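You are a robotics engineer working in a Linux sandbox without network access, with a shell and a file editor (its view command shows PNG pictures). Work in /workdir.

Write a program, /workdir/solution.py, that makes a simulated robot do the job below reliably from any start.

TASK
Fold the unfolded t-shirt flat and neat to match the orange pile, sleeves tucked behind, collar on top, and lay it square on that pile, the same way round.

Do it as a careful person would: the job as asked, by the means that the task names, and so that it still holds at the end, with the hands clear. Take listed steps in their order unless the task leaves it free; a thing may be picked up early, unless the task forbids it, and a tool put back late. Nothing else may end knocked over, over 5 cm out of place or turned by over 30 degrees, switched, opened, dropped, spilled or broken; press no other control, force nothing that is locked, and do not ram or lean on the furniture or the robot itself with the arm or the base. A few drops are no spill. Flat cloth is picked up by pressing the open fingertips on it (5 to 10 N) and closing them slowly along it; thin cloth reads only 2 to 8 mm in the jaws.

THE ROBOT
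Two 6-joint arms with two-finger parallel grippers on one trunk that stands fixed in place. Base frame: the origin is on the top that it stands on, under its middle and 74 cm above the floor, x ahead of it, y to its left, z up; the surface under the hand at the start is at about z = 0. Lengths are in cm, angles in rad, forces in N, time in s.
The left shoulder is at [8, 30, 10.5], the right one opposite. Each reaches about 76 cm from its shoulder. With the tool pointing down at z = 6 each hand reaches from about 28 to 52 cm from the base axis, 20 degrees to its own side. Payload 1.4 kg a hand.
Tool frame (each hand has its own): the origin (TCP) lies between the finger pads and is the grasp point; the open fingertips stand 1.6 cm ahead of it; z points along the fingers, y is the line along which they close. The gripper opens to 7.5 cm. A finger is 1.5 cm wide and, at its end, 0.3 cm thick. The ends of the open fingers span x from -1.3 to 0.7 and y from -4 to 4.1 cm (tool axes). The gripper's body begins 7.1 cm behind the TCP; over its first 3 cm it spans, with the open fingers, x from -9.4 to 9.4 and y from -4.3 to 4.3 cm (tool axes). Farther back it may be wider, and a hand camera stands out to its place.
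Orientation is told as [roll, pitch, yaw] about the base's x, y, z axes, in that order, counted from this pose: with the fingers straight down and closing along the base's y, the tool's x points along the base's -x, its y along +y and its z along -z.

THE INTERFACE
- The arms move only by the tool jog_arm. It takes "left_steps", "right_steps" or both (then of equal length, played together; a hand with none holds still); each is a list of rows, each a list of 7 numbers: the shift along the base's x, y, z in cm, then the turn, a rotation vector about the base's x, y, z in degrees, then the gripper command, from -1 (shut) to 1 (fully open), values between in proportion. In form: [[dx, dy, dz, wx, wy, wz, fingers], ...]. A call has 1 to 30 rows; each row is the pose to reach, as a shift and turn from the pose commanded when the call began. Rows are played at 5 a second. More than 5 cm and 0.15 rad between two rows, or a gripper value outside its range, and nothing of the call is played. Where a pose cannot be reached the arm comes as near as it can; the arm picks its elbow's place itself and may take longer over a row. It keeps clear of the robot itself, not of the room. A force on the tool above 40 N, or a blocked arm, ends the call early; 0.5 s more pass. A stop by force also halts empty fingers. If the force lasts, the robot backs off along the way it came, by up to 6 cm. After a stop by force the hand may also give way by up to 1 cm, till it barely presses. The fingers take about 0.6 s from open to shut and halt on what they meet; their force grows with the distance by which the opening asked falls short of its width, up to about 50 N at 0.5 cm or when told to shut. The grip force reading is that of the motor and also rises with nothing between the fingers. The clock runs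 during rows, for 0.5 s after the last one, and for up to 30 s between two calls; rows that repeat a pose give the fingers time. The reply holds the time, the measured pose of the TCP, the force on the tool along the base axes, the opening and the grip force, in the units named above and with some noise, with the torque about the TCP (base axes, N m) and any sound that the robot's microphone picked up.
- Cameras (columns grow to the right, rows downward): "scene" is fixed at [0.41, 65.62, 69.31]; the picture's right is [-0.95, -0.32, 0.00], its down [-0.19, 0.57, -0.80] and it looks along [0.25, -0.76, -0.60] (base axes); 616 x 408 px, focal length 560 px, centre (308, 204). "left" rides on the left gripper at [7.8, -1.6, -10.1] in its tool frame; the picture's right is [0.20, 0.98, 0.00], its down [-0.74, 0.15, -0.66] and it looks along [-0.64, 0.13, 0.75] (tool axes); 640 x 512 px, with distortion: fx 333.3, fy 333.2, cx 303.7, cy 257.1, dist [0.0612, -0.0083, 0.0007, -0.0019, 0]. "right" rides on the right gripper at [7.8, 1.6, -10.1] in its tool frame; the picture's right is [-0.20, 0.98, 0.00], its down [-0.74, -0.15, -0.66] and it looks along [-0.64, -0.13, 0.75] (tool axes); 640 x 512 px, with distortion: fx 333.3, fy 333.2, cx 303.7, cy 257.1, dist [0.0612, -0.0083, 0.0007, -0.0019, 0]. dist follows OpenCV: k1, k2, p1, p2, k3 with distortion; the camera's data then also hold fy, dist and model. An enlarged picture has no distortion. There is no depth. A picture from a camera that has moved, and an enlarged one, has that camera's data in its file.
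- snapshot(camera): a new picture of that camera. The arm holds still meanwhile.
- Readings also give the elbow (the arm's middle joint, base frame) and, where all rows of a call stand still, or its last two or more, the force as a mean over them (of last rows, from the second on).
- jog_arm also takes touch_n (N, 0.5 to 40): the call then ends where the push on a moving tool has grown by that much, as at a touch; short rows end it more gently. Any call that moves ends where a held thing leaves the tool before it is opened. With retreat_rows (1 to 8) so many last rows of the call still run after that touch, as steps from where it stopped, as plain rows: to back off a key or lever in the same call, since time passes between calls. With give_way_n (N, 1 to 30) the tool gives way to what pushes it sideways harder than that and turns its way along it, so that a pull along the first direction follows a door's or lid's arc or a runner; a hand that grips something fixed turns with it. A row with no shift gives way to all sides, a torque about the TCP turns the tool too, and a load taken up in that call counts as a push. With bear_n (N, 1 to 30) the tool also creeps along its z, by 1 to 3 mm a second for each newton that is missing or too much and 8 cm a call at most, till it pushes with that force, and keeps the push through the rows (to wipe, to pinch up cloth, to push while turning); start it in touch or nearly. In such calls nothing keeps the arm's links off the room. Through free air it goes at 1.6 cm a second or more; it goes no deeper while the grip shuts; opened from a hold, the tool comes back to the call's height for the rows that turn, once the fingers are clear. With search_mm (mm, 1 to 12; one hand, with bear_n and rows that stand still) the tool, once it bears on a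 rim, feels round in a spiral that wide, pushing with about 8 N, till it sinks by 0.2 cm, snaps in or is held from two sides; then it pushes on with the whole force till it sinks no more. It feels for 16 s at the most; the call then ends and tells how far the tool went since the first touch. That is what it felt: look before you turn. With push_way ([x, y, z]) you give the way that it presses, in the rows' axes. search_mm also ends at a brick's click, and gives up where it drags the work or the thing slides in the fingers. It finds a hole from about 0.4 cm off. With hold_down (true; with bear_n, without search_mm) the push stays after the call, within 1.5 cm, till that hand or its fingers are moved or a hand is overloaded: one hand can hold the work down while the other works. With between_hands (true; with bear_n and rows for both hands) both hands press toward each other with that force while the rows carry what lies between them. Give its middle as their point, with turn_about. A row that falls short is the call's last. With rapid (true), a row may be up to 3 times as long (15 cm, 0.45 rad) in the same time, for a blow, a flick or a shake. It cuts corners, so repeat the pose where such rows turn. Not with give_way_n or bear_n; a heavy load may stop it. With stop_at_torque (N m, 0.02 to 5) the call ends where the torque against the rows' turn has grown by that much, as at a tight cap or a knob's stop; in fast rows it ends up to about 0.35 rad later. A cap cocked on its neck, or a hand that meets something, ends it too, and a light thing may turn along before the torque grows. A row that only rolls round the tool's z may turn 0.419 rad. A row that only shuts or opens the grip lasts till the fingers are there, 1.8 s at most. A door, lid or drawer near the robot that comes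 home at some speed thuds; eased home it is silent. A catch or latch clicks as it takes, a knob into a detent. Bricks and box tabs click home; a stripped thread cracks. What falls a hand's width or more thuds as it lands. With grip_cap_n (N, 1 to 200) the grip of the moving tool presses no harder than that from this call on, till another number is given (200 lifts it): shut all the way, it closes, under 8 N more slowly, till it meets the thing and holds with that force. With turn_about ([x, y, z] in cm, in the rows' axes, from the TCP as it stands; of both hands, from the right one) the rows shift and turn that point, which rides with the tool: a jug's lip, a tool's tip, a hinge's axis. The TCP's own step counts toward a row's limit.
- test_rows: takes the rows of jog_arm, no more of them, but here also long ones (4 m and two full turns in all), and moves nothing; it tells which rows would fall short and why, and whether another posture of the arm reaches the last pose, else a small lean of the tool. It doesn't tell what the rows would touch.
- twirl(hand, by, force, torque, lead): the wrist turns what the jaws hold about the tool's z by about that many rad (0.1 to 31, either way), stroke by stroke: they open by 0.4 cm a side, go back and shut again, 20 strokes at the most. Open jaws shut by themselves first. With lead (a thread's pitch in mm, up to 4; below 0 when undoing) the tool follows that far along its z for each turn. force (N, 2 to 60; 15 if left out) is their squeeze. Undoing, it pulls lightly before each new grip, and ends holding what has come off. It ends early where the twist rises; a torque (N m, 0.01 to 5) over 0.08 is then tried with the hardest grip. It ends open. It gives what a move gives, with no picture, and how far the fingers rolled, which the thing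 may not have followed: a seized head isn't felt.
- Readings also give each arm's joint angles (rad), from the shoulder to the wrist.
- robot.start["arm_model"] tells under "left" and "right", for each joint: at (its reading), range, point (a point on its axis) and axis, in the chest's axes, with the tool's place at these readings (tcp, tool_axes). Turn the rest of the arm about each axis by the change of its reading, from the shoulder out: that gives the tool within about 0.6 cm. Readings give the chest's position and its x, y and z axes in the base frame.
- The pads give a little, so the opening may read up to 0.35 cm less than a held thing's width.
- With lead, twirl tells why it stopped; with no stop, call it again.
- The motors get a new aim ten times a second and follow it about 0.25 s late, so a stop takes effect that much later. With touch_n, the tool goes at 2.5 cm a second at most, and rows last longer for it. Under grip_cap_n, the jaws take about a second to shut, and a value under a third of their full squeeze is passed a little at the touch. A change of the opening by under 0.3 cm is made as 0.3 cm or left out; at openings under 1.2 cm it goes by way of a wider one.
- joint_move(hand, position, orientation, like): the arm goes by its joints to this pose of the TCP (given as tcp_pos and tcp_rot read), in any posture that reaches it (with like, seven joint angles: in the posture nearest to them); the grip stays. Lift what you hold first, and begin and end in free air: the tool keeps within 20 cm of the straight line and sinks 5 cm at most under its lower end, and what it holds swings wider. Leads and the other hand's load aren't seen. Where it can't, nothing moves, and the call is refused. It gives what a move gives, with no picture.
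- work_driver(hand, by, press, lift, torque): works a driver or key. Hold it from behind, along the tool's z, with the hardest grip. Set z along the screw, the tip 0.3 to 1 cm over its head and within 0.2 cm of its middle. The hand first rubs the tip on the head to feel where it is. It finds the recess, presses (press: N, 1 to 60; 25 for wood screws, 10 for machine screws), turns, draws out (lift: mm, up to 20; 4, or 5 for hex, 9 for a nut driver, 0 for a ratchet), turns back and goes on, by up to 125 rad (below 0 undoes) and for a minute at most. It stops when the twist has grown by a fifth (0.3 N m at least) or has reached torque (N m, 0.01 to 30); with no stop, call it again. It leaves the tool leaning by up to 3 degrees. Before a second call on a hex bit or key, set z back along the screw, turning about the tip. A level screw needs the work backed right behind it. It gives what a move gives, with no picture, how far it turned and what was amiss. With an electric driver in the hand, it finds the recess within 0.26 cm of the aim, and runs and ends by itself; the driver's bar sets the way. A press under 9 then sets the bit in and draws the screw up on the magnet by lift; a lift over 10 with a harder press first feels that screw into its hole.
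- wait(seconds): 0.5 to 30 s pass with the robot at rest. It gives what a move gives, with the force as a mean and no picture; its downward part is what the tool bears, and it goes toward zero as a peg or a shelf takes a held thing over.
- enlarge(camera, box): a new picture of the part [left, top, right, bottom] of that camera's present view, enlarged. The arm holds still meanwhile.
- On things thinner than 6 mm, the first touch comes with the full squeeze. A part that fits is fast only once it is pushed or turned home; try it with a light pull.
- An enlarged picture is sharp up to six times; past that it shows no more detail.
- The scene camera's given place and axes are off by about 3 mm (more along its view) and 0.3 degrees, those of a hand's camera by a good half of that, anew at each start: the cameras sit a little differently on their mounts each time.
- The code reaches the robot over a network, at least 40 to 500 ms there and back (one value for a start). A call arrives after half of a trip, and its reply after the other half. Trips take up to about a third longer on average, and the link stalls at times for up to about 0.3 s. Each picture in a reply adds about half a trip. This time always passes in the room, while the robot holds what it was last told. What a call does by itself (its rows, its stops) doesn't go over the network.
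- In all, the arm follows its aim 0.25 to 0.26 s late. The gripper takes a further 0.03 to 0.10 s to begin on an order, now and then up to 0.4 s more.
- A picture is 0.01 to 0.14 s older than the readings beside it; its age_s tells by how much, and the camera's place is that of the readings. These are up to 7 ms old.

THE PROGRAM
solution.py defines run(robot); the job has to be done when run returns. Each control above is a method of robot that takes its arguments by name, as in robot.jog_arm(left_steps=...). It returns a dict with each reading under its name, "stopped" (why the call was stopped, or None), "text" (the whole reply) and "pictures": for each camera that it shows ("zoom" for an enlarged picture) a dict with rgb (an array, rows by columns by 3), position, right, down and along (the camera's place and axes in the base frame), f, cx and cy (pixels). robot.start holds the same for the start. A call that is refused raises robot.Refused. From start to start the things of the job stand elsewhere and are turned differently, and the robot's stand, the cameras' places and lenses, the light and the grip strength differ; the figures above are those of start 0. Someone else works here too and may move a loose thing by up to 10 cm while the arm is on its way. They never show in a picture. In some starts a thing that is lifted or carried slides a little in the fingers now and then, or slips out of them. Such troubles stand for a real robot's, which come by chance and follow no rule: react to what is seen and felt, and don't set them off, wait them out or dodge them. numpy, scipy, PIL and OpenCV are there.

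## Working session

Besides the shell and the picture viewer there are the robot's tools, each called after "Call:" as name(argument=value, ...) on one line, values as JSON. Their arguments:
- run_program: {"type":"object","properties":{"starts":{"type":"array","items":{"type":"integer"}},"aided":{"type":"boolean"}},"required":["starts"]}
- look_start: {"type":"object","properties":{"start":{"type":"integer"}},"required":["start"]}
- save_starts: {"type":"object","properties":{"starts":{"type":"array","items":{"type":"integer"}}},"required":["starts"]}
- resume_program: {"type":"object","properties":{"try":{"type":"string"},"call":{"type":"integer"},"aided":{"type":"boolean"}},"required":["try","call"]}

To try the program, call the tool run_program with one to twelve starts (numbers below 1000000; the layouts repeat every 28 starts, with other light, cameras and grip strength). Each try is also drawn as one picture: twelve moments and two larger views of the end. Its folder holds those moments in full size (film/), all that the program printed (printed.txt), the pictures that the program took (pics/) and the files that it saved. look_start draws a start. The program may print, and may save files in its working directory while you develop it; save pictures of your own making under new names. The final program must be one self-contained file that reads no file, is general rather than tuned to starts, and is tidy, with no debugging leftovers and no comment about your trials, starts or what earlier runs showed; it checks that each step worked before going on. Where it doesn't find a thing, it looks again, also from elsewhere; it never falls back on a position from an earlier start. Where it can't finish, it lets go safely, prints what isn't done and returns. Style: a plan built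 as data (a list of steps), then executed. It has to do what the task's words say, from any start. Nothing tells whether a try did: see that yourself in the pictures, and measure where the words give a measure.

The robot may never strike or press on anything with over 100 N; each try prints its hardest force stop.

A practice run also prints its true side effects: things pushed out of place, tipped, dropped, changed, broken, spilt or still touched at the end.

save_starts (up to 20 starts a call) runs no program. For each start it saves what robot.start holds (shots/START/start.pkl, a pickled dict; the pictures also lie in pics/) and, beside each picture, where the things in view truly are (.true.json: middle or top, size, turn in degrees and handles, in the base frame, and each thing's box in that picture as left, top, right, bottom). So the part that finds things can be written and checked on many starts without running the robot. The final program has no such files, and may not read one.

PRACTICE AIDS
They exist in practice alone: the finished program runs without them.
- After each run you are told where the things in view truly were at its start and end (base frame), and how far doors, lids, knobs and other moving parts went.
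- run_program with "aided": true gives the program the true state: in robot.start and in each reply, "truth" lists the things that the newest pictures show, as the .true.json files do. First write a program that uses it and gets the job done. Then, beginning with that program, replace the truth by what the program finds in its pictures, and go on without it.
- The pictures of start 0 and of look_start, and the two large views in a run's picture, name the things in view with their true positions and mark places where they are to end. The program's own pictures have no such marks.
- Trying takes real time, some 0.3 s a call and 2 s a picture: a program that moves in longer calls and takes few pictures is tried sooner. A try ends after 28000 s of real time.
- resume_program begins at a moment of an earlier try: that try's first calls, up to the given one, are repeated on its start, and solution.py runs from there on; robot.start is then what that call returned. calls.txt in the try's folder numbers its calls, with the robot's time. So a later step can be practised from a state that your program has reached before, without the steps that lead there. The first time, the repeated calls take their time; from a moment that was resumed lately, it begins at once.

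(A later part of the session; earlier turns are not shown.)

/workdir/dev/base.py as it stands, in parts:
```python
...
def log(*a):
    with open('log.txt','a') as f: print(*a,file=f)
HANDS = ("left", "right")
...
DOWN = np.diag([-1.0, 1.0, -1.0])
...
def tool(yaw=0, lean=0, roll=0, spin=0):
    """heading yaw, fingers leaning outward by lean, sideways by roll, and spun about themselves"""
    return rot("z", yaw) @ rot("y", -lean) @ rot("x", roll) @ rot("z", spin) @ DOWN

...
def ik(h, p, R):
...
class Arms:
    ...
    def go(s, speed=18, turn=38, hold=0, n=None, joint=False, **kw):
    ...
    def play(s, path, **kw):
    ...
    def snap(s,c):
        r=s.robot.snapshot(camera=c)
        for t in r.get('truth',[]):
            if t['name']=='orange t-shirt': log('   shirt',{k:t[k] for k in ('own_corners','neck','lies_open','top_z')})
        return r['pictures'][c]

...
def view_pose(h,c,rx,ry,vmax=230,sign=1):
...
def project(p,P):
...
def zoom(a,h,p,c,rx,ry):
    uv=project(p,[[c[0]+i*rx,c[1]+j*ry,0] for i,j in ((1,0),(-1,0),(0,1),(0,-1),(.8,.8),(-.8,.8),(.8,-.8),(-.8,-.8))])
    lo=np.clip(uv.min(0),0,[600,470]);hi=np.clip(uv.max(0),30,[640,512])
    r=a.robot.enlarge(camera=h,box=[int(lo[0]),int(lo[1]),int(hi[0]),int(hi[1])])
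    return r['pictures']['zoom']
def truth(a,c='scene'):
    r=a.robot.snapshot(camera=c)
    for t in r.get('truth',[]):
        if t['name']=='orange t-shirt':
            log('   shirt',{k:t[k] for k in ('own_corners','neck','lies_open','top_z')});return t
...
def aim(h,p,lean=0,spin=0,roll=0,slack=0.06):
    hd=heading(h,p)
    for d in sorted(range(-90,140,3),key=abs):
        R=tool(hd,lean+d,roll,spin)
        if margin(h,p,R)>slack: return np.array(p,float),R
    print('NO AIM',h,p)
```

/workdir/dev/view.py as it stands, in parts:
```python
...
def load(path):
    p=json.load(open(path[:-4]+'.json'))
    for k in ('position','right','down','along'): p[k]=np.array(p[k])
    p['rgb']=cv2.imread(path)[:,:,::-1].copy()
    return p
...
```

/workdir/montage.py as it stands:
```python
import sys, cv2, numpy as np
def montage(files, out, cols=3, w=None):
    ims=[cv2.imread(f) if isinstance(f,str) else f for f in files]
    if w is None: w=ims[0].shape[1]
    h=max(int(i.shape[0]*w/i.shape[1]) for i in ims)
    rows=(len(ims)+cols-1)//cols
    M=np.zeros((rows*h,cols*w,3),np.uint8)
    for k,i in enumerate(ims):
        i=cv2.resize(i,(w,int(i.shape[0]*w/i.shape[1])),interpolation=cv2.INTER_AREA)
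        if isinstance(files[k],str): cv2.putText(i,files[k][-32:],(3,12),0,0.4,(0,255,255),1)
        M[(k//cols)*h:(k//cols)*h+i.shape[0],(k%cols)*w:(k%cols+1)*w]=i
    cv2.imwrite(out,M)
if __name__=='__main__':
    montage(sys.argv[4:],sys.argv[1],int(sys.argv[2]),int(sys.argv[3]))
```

View /tmp/m.png

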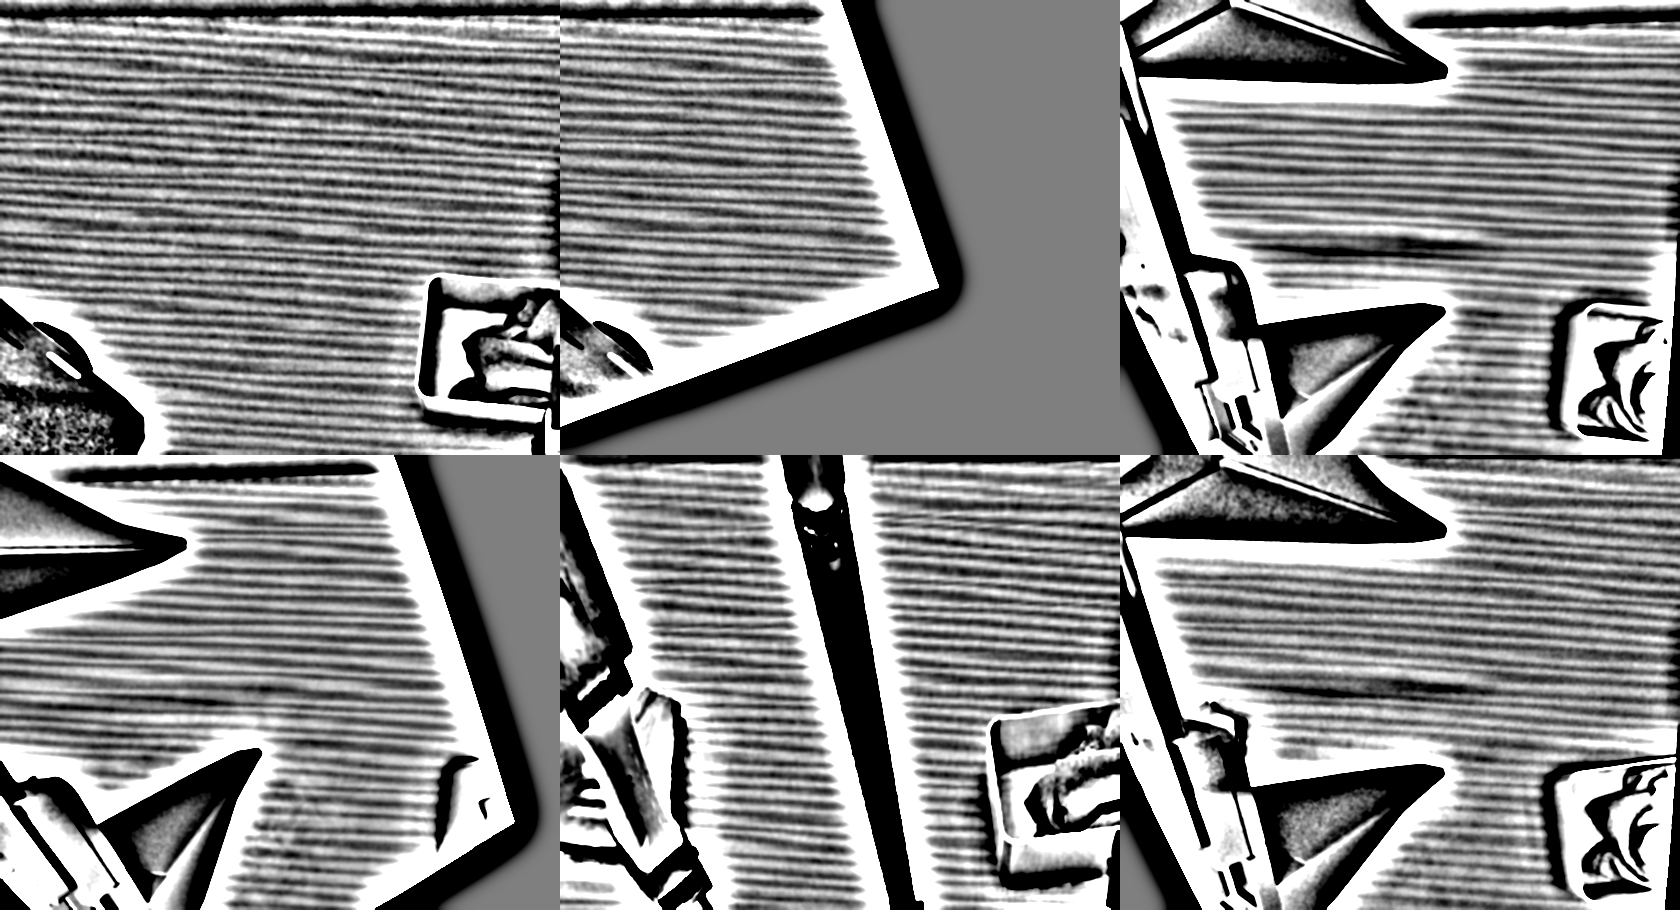

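```bash
cd /workdir; cat > dev/calib4.py <<'E'
import sys; sys.path.insert(0,'/workdir/dev'); sys.path.insert(0,'/workdir')
from view import *
from base import *
from scipy.optimize import least_squares
from scipy.ndimage import map_coordinates
S=5.;X0,X1,Y0,Y1=-6,70,-42,80
GX,GY=np.meshgrid(np.arange(X0,X1,1/S),np.arange(Y0,Y1,1/S),indexing='ij')
G=np.stack([GX,GY,GX*0],-1)
def wood(p):
    f=cv2.GaussianBlur(p['rgb'],(0,0),1).astype(np.float32)+2
    a=np.log(f[...,0]/f[...,1]);b=np.log(f[...,1]/f[...,2])
    m=(a>.12)&(a<.4)&(b>.25)&(b<.75)&(f[...,0]>80)
    return cv2.erode(m.astype(np.uint8),np.ones((7,7)),borderValue=0)
def band(p):
    uv=project(p,G).astype(np.float32)
    g=cv2.remap(np.log(p['rgb'].astype(np.float32).mean(2)+5),uv[...,0],uv[...,1],cv2.INTER_LINEAR)
    m=cv2.remap(wood(p),uv[...,0],uv[...,1],cv2.INTER_NEAREST).astype(np.float32)
    B=lambda s:cv2.GaussianBlur(g*m,(0,0),s)/(cv2.GaussianBlur(m,(0,0),s)+1e-6)
    m2=cv2.erode(m,np.ones((7,7)))
    return np.clip(B(1.1)-B(4.5),-.06,.06)*m2,m2
def fit(e,ref,refm):
    p=e['pic'];h=e['hand'];tcp=np.array(e['last'][h+'_tcp_pos'])
    b,m=band(p)
    m=m*(np.linalg.norm(G-p['position'],axis=2)<3.2*p['position'][2])
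    i,j=np.nonzero(m)
    if len(i)<3000: return None
    k=np.random.default_rng(0).choice(len(i),6000)
    v=b[i[k],j[k]];d=G[i[k],j[k]]-p['position']
    def pts(x,n):
        R=Rot.from_rotvec(x[:3],degrees=True).as_matrix()
        C=tcp+R@(p['position']-tcp)+x[3:];r=d[:n]@R.T
        P=C-r*(C[2]/np.minimum(r[:,2:],-1))
        return (P[:,0]-X0)*S,(P[:,1]-Y0)*S
    def score(x,n=1500):
        a,c=pts(x,n);a=np.clip(a+.5,0,ref.shape[0]-1).astype(int);c=np.clip(c+.5,0,ref.shape[1]-1).astype(int)
        r=ref[a,c];return r@v[:n]/np.sqrt((r@r+1e-9)*(v[:n]@v[:n]))
    rng=np.random.default_rng(1)
    X=np.c_[rng.uniform(-7,7,(6000,3)),rng.normal(0,.4,(6000,3))]
    sc=np.array([score(x) for x in X]);out=[]
    def res(x):
        a,c=pts(x,6000);r=map_coordinates(ref,[a,c],order=1);w=map_coordinates(refm,[a,c],order=1)
        return np.r_[(r-v*w)/.02,x[3:]*.5]
    for x in X[np.argsort(-sc)[:12]]:
        r=least_squares(res,x,diff_step=None,max_nfev=25,x_scale=1.)
        out.append((score(r.x,6000),r))
    out.sort(key=lambda t:-t[0]);r=out[0][1]
    sd=np.sqrt(np.diag(np.linalg.inv(r.jac.T@r.jac)))*2
    return out[0][0],r.x,sd
if __name__=='__main__':
    L=pickle.load(open(sys.argv[1]+'/log.pkl','rb'))
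    B=[band(e['pic']) for e in L[:5]]
    w=sum(m for b,m in B);ref=sum(b for b,m in B)/np.maximum(w,1);refm=(w>0).astype(np.float32)
    OUT=[]
    for e in L[5:]:
        r=fit(e,ref,refm);h=e['hand']
        R=Rot.from_euler('xyz',e['last'][h+'_tcp_rot']).as_matrix()@DOWN
        q=ik(h,e['last'][h+'_tcp_pos'],R)
        if r is None: continue
        OUT.append((h,q,R,r))
        print(h[0],q.round(2),f'{r[0]:.2f}','rot',r[1][:3].round(1),'tool',(R.T@r[1][:3]).round(1),'tr',r[1][3:].round(1),'sd',r[2].round(1),flush=True)
    pickle.dump(OUT,open(sys.argv[1]+'/fit.pkl','wb'))
E
export OMP_NUM_THREADS=1; (python3 dev/calib4.py runs/012_start2 > /tmp/a.txt &  python3 dev/calib4.py runs/012_start18 > /tmp/b.txt; wait); cat /tmp/a.txt; echo; cat /tmp/b.txt
```

```text
l [-0.36 -0.17  1.15  1.46 -0.46  1.97] 0.88 rot [ 1.7 -1.8 -0.1] tool [ 0.9 -1.5  1.8] tr [-0.7 -0.8 -0.1] sd [0. 0. 0. 0. 0. 0.]
l [ 0.   -0.31  1.34  1.45 -0.49  1.98] 0.87 rot [ 1.6 -0.9  0. ] tool [ 0.8 -1.   1.3] tr [-0.4 -0.   0.1] sd [0. 0. 0. 0. 0. 0.]
l [-0.24  0.08  1.15  1.43 -0.19  1.95] 0.87 rot [ 1.4 -0.8 -0.6] tool [ 0.5 -0.9  1.3] tr [-0.3 -0.   0.2] sd [0. 0. 0. 0. 0. 0.]
l [ 0.19  0.14  1.09  1.44 -0.17  1.92] 0.84 rot [ 1.2 -0.4 -0.6] tool [ 0.7 -0.5  1.1] tr [-0.7 -0.   0.1] sd [0. 0. 0. 0. 0. 0.]
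l [-0.18  0.03  1.58  1.36 -0.03  1.25] 0.83 rot [ 1.2 -0.9 -1.5] tool [ 0.2 -1.2  1.7] tr [-0.5  0.1  0.2] sd [0. 0. 0. 0. 0. 0.]
l [-0.33  0.17  1.41  1.39 -0.   -0.  ] 0.92 rot [ 1.8 -1.4 -0.9] tool [-2.  -0.7  1.3] tr [-0.5 -0.6  0.2] sd [0. 0. 0. 0. 0. 0.]
l [-0.39  0.32  1.22  1.25 -0.   -0.01] 0.91 rot [ 1.9 -1.3 -0.6] tool [-1.9 -0.5  1.4] tr [-0.5 -0.   0.1] sd [0. 0. 0. 0. 0. 0.]
l [-0.64 -0.22  1.49  1.17 -0.   -0.01] 0.87 rot [ 1.7 -1.9 -0.4] tool [-1.7 -0.5  1.9] tr [-0.5  0.2 -0. ] sd [0. 0. 0. 0. 0. 0.]
l [-0.89  0.12  1.56  1.46  0.   -0.01] 0.88 rot [ 1.1 -2.3 -1.4] tool [-2.5 -0.6  1.4] tr [-0.1 -0.5  0.1] sd [0. 0. 0. 0. 0. 0.]
l [-0.73  0.38  1.15  1.26  0.02 -0.47] 0.82 rot [ 1.8 -2.  -0.6] tool [-2.2  0.7  1.5] tr [-0.3 -0.   0.2] sd [0. 0. 0. 0. 0. 0.]
l [-0.65  0.36  1.37  1.06  0.04 -0.95] 0.82 rot [ 1.7 -1.7 -0.9] tool [-1.4  1.4  1.6] tr [-0.3 -0.   0.3] sd [0. 0. 0. 0. 0. 0.]
l [-0.49  0.34  1.48  1.07  0.03 -1.45] 0.84 rot [ 1.7 -1.5 -0.9] tool [-0.8  1.8  1.4] tr [-0.2  0.1  0.4] sd [0. 0. 0. 0. 0. 0.]
l [-1.68 -0.04  1.16  1.45  0.64 -1.97] 0.82 rot [ 1.  -1.8 -0.4] tool [0.6 1.  1.7] tr [-0.1 -0.3  0.7] sd [0. 0. 0. 0. 0. 0.]
l [-1.04 -0.09  1.31  1.45  0.52 -1.97] 0.87 rot [ 1.3 -2.  -0.7] tool [0.  2.  1.6] tr [-0.5  0.   0.5] sd [0. 0. 0. 0. 0. 0.]
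r [ 0.47 -0.24  1.45  1.32 -0.01 -0.01] 0.93 rot [-4.6 -1.5  2. ] tool [ 2.8  0.7 -4.4] tr [-0.3 -0.   0.1] sd [0. 0. 0. 0. 0. 0.]
r [ 0.57 -0.19  1.48  1.25 -0.09  0.9 ] 0.92 rot [-4.3 -1.7  2.2] tool [ 1.1  2.3 -4.5] tr [ 0.1 -0.   0.2] sd [0. 0. 0. 0. 0. 0.]
r [ 0.63 -0.13  1.53  0.87 -0.    0.  ] 0.91 rot [-4.5 -2.   0.9] tool [ 2.4  1.  -4.2] tr [-0.1 -0.5  0. ] sd [0. 0. 0. 0. 0. 0.]
r [ 0.79  0.33  1.09  1.18 -0.01 -0.01] 0.91 rot [-4.  -2.8  2.6] tool [ 2.8  0.8 -4.7] tr [-0.  -0.4 -0.2] sd [0. 0. 0. 0. 0. 0.]
r [ 0.79 -0.13  1.89  0.33 -0.   -0.01] 0.89 rot [-4.3 -2.8  0.4] tool [ 2.2  1.  -4.5] tr [-0.3 -0.1 -0.3] sd [0. 0. 0. 0. 0. 0.]
r [ 0.82  0.5   1.    1.29 -0.03  1.13] 0.89 rot [-3.4 -2.4  3.2] tool [ 0.5  2.8 -4.5] tr [ 0.3 -0.8  0.2] sd [0. 0. 0. 0. 0. 0.]
r [ 0.58  0.47  0.98  1.35  0.04 -1.12] 0.88 rot [-4.1 -1.7  3.4] tool [ 2.2 -2.2 -4.7] tr [-0.4 -0.2 -0.2] sd [0. 0. 0. 0. 0. 0.]
r [ 0.25 -0.21  1.32  1.45  0.38 -1.97] 0.88 rot [-4.3 -1.7  2.2] tool [-0.  -2.9 -4.2] tr [-0.2  0.6 -0.6] sd [0. 0. 0. 0. 0. 0.]
r [ 0.31 -0.06  1.08  1.45  0.4  -1.97] 0.90 rot [-4.1 -1.9  1.7] tool [ 0.  -2.7 -4. ] tr [-0.1  0.3 -0.7] sd [0. 0. 0. 0. 0. 0.]
r [ 1.54 -0.14  1.24  1.45 -0.71  1.97] 0.87 rot [-4.  -4.3  1.5] tool [-1.5  2.4 -5.4] tr [-0.2  0.3  0.3] sd [0. 0. 0. 0. 0. 0.]

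l [-0.35 -0.18  1.16  1.45 -0.46  1.97] 0.75 rot [0.5 1.  0.6] tool [-0.5 -0.8 -0.8] tr [ 0.3 -0.4  0.3] sd [0. 0. 0. 0. 0. 0.]
l [ 0.01 -0.31  1.35  1.45 -0.49  1.97] 0.72 rot [-0.2  0.5  0.7] tool [-0.  -0.2 -0.8] tr [-0.  -0.   0.2] sd [0. 0. 0. 0. 0. 0.]
l [-0.24  0.08  1.13  1.44 -0.19  1.95] 0.56 rot [-0.2  1.   0.7] tool [-0.7 -0.2 -1. ] tr [ 0.4 -0.5  0.3] sd [0. 0. 0. 0. 0. 0.]
l [ 0.17  0.14  1.08  1.45 -0.16  1.93] 0.71 rot [-0.6  0.8  0.8] tool [-0.7 -0.2 -1.1] tr [ 0.5 -0.5  0.3] sd [0. 0. 0. 0. 0. 0.]
l [-0.18  0.03  1.59  1.35 -0.03  1.25] 0.62 rot [ 0.4 -0.1  1.2] tool [-0.2 -0.6 -1.1] tr [ 0.1 -0.7 -0.1] sd [0. 0. 0. 0. 0. 0.]
l [-0.33  0.16  1.41  1.39 -0.01  0.  ] 0.76 rot [0.  0.3 0.5] tool [-0.   0.3 -0.5] tr [ 0.  -0.1 -0.1] sd [0. 0. 0. 0. 0. 0.]
l [-0.39  0.33  1.22  1.25 -0.    0.  ] 0.86 rot [ 0.4 -0.   0.6] tool [-0.6  0.1 -0.5] tr [ 0.1 -0.1 -0.5] sd [0. 0. 0. 0. 0. 0.]
l [-0.64 -0.21  1.48  1.18 -0.   -0.  ] 0.85 rot [0.9 0.9 0.6] tool [-0.5  1.2 -0.4] tr [-0.4 -0.2  0.2] sd [0. 0. 0. 0. 0. 0.]
l [-0.89  0.11  1.57  1.46 -0.   -0.  ] 0.71 rot [1.4 0.1 1.2] tool [-0.8  1.2 -1.2] tr [0.  0.4 0.3] sd [0. 0. 0. 0. 0. 0.]
l [-0.72  0.38  1.16  1.26  0.02 -0.47] 0.72 rot [ 2.  -0.1  2. ] tool [-1.4  2.1 -1.4] tr [-0.3 -0.3 -0.2] sd [0. 0. 0. 0. 0. 0.]
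l [-0.65  0.35  1.38  1.07  0.03 -0.95] 0.75 rot [0.9 1.  0.6] tool [ 0.9  1.  -0.5] tr [ 0.2 -0.3 -0. ] sd [0. 0. 0. 0. 0. 0.]
l [-0.49  0.34  1.48  1.07  0.03 -1.45] 0.70 rot [0.5 0.9 0.7] tool [ 1.   0.3 -0.7] tr [ 0.3 -0.6 -0.1] sd [0. 0. 0. 0. 0. 0.]
l [-1.69 -0.05  1.17  1.45  0.64 -1.97] 0.79 rot [ 1.5 -0.9  0.2] tool [1.3 0.2 1.2] tr [-0.1 -0.2 -0.3] sd [0. 0. 0. 0. 0. 0.]
l [-1.04 -0.07  1.29  1.45  0.52 -1.97] 0.78 rot [ 1.3 -0.5  0.4] tool [1.  0.8 0.5] tr [-0.2 -0.1 -0. ] sd [0. 0. 0. 0. 0. 0.]
r [ 0.46 -0.24  1.46  1.31  0.    0.  ] 0.81 rot [-0.1 -0.4 -1.8] tool [ 1.3 -0.3  1.3] tr [-0.5 -0.2 -0.1] sd [0. 0. 0. 0. 0. 0.]
r [ 0.57 -0.19  1.48  1.25 -0.1   0.9 ] 0.75 rot [-0.2  0.3 -1.8] tool [0.3 1.1 1.4] tr [-0.3 -0.8  0.6] sd [0. 0. 0. 0. 0. 0.]
r [ 0.63 -0.13  1.52  0.88  0.    0.  ] 0.67 rot [-0.1  0.8 -1.8] tool [1.1 0.7 1.4] tr [-0.5 -0.3  0.5] sd [0. 0. 0. 0. 0. 0.]
r [ 0.79  0.35  1.07  1.2  -0.    0.  ] 0.73 rot [-0.4  0.4 -1.7] tool [0.8 0.6 1.4] tr [-0.2 -0.2  0.2] sd [0. 0. 0. 0. 0. 0.]
r [ 0.79 -0.12  1.89  0.34 -0.   -0.  ] 0.82 rot [-0.4  1.  -1.9] tool [1.4 0.9 1.3] tr [-0.7 -0.4  0.3] sd [0. 0. 0. 0. 0. 0.]
r [ 0.82  0.5   1.01  1.29 -0.03  1.13] 0.68 rot [-0.8  0.2 -1.5] tool [-0.3  1.1  1.3] tr [ 0.3 -0.8  0.2] sd [0. 0. 0. 0. 0. 0.]
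r [ 0.59  0.47  0.98  1.35  0.03 -1.12] 0.78 rot [-0.7 -0.3 -1.8] tool [ 0.7 -1.2  1.5] tr [ 0.1  0.3 -0.2] sd [0. 0. 0. 0. 0. 0.]
r [ 0.24 -0.21  1.33  1.44  0.39 -1.97] 0.78 rot [ 0.6  0.1 -1. ] tool [-0.5  0.2  1.1] tr [ 0.  -0.5  0.5] sd [0. 0. 0. 0. 0. 0.]
r [ 0.32 -0.04  1.07  1.45  0.4  -1.97] 0.79 rot [ 0.5  0.6 -1.3] tool [-0.2 -0.2  1.5] tr [ 0.3 -0.7  0.6] sd [0. 0. 0. 0. 0. 0.]
r [ 1.55 -0.14  1.24  1.45 -0.72  1.96] 0.72 rot [ 0.5 -0.3 -1. ] tool [-0.4  0.7  0.9] tr [-0.  -0.7  0.3] sd [0. 0. 0. 0. 0. 0.]
```

```bash
cd /workdir
cat runs/010_start27/calls.txt | tail -25 | head -14; cat dev/base.py > solution.py; cat >> solution.py <<'E'

def hem(c,z,ang,w=14.2,lean=None):
    d=np.array([-np.sin(np.radians(ang)),np.cos(np.radians(ang)),0])*w
    c=np.array([*c,z]);lean=lean if lean is not None else 25+z
    return dict(left=aim('left',c+d,lean),right=aim('right',c-d,lean))
def run(robot):
    a=Arms(robot)
    L='left';Rr='right'
    a.go(**hem((26,33),47,-12,lean=80),hold=3)
    truth(a);a.snap(L);a.snap(Rr)
    P0=np.array([26,33.]);P1=np.array([63,24.])
    path={L:[],Rr:[]}
    for t in np.linspace(0,1,23)[1:]:
        z=47+(5-47)*t
        g=hem(P0+(P1-P0)*t,z,-14,lean=75-35*t)
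        for h in HANDS: path[h].append((*g[h],-1))
    a.play(path)
    truth(a)
    a.go(left=(*a.cmd[L],1),right=(*a.cmd[Rr],1),n=1)
    a.go(left=aim(L,a.cmd[L][0]+[0,0,14],50),right=aim(Rr,a.cmd[Rr][0]+[0,0,14],60))
    c=np.array([42,28.])
    a.go(right=([38,-20,25],tool(20,40)),joint=True)
    a.go(left=view_pose(L,c,26,26,vmax=220),joint=True,hold=2)
    p=a.snap(L);zoom(a,L,p,c,26,26)
E
```

```text
34 53.5 s snapshot
35 56.5 s jog_arm
36 56.5 s snapshot
37 58.5 s jog_arm
38 58.6 s snapshot
39 58.7 s snapshot
40 59.9 s jog_arm
41 59.9 s snapshot
42 61.7 s jog_arm
43 61.8 s snapshot
44 64.6 s jog_arm
45 64.6 s snapshot
46 66.4 s jog_arm
47 67.8 s jog_arm
```

Call:
resume_program(try="runs/010_start27", call=44, aided=true)

```text
start 27: the program ran to its end; ended at 83 s after 12 calls; force stops 0; side effects: none; picture: runs/013_start27/film.png
truly, at the start (base frame, cm): orange t-shirt middle [20.2, -8.1, 3.9], its own corners (two of the hem, then the upper outer ends) [[21.4, -2.8, 0.5], [22.0, -9.3, 0.6], [23.6, -16.1, 0.5], [15.0, -2.1, 0.5]], the middle of its top edge [21.6, -13.5, 4.5], 17% lying open; red napkin middle [43.3, -31.1, 2.0], its own corners [[35.5, -36.4, 2.3], [51.3, -37.0, 0.7], [51.2, -24.7, 0.5], [35.8, -24.8, 1.0]], 24% lying open; napkin tub middle [43.3, -24.5, 3.0], turned -90.0 degrees; green napkin middle [43.4, -17.8, 2.0], its own corners [[36.3, -26.6, 0.6], [50.9, -25.8, 0.6], [51.2, -12.2, 0.7], [35.4, -12.8, 0.5]], 27% lying open; laundry tub middle [20.6, -8.0, 3.5], turned -81.0 degrees
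truly, at the end (base frame, cm): orange t-shirt middle [49.1, 27.1, 1.1], its own corners (two of the hem, then the upper outer ends) [[66.2, 34.5, 5.1], [60.2, 9.3, 3.5], [32.6, 15.8, 1.4], [41.3, 47.0, 0.7]], the middle of its top edge [32.0, 29.6, 0.2], 65% lying open; green napkin middle [43.4, -17.8, 2.0], its own corners [[36.3, -26.6, 0.6], [50.9, -25.8, 0.6], [51.2, -12.2, 0.7], [35.4, -12.8, 0.5]], 27% lying open; napkin tub middle [43.3, -24.5, 3.0], turned -90.0 degrees; red napkin middle [43.3, -31.1, 2.0], its own corners [[35.5, -36.4, 2.3], [51.3, -37.0, 0.7], [51.2, -24.7, 0.5], [35.8, -24.8, 1.0]], 24% lying open; laundry tub middle [20.6, -8.0, 3.5], turned -81.0 degrees
```

```bash
cd /workdir; d=$(ls -d runs/* | tail -1); cut -c1-200 $d/log.txt; python3 montage.py /tmp/m.png 3 560 $(ls $d/pics/*.png | tail -6)
```

```text
t=67.2 real 8.0/2.6 left cmd [29.  46.9 47. ] at [29.01, 46.79, 47.03] F [-0.6, -1.1, -2.5] gap 0.18 49.4
t=67.2 real 8.0/2.6 right cmd [23.  19.1 47. ] at [23.29, 19.02, 46.89] F [-1.1, -1.5, -3.9] gap 0.32 50.3
   shirt {'own_corners': [[29.2, 48.1, 48.9], [23.2, 18.2, 46.2], [19.3, 19.0, 14.2], [29.2, 50.8, 13.9]], 'neck': [28.5, 31.0, 7.3], 'lies_open': 0.16, 'top_z': 50.4}
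   shirt {'own_corners': [[29.2, 48.1, 48.9], [23.2, 18.2, 46.2], [19.6, 19.0, 14.1], [29.4, 50.4, 13.7]], 'neck': [29.0, 31.0, 7.3], 'lies_open': 0.16, 'top_z': 50.4}
   shirt {'own_corners': [[29.2, 48.1, 48.9], [23.2, 18.2, 46.2], [19.5, 19.2, 14.1], [29.4, 50.2, 13.7]], 'neck': [29.0, 31.0, 7.3], 'lies_open': 0.16, 'top_z': 50.4}
t=72.7 real 17.6/5.5 left cmd [66.4 37.8  5. ] at [66.3, 37.81, 5.02] F [-10.9, -1.7, -2.6] gap 0.18 50.2
t=72.7 real 17.6/5.5 right cmd [59.6 10.2  5. ] at [60.1, 10.68, 5.95] F [-7.0, -5.0, 2.2] gap 0.32 49.9
   shirt {'own_corners': [[67.3, 37.9, 4.6], [58.6, 9.3, 3.2], [32.7, 15.9, 1.7], [41.3, 47.0, 0.7]], 'neck': [32.0, 29.6, 0.2], 'lies_open': 0.64, 'top_z': 6.0}
t=74.0 real 4.3/1.3 left cmd [66.4 37.8  5. ] at [66.45, 37.92, 5.09] F [-10.1, -1.7, -2.2] gap 7.49 0.0
t=74.0 real 4.3/1.3 right cmd [59.6 10.2  5. ] at [59.49, 9.7, 3.3] F [-0.5, -0.8, -4.9] gap 7.49 0.1
t=75.5 real 4.2/1.5 left cmd [66.4 37.8 19. ] at [66.21, 37.88, 18.6] F [8.6, 1.4, 2.4] gap 7.49 0.1
t=75.5 real 4.2/1.5 right cmd [59.6 10.2 19. ] at [59.79, 10.15, 18.79] F [7.4, 4.4, 1.9] gap 7.49 0.0
t=78.4 real 2.5/2.9 right cmd [ 38. -20.  25.] at [38.16, -19.94, 24.93] F [3.1, 1.3, 3.2] gap 7.49 0.0
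t=83.0 real 2.4/4.6 left cmd [35.9 33.  34.8] at [36.06, 33.18, 34.8] F [0.9, -0.7, -3.4] gap 7.49 0.1
   shirt {'own_corners': [[66.2, 34.5, 5.1], [60.2, 9.3, 3.5], [32.6, 15.8, 1.4], [41.3, 47.0, 0.7]], 'neck': [32.0, 29.6, 0.2], 'lies_open': 0.65, 'top_z': 5.5}
```

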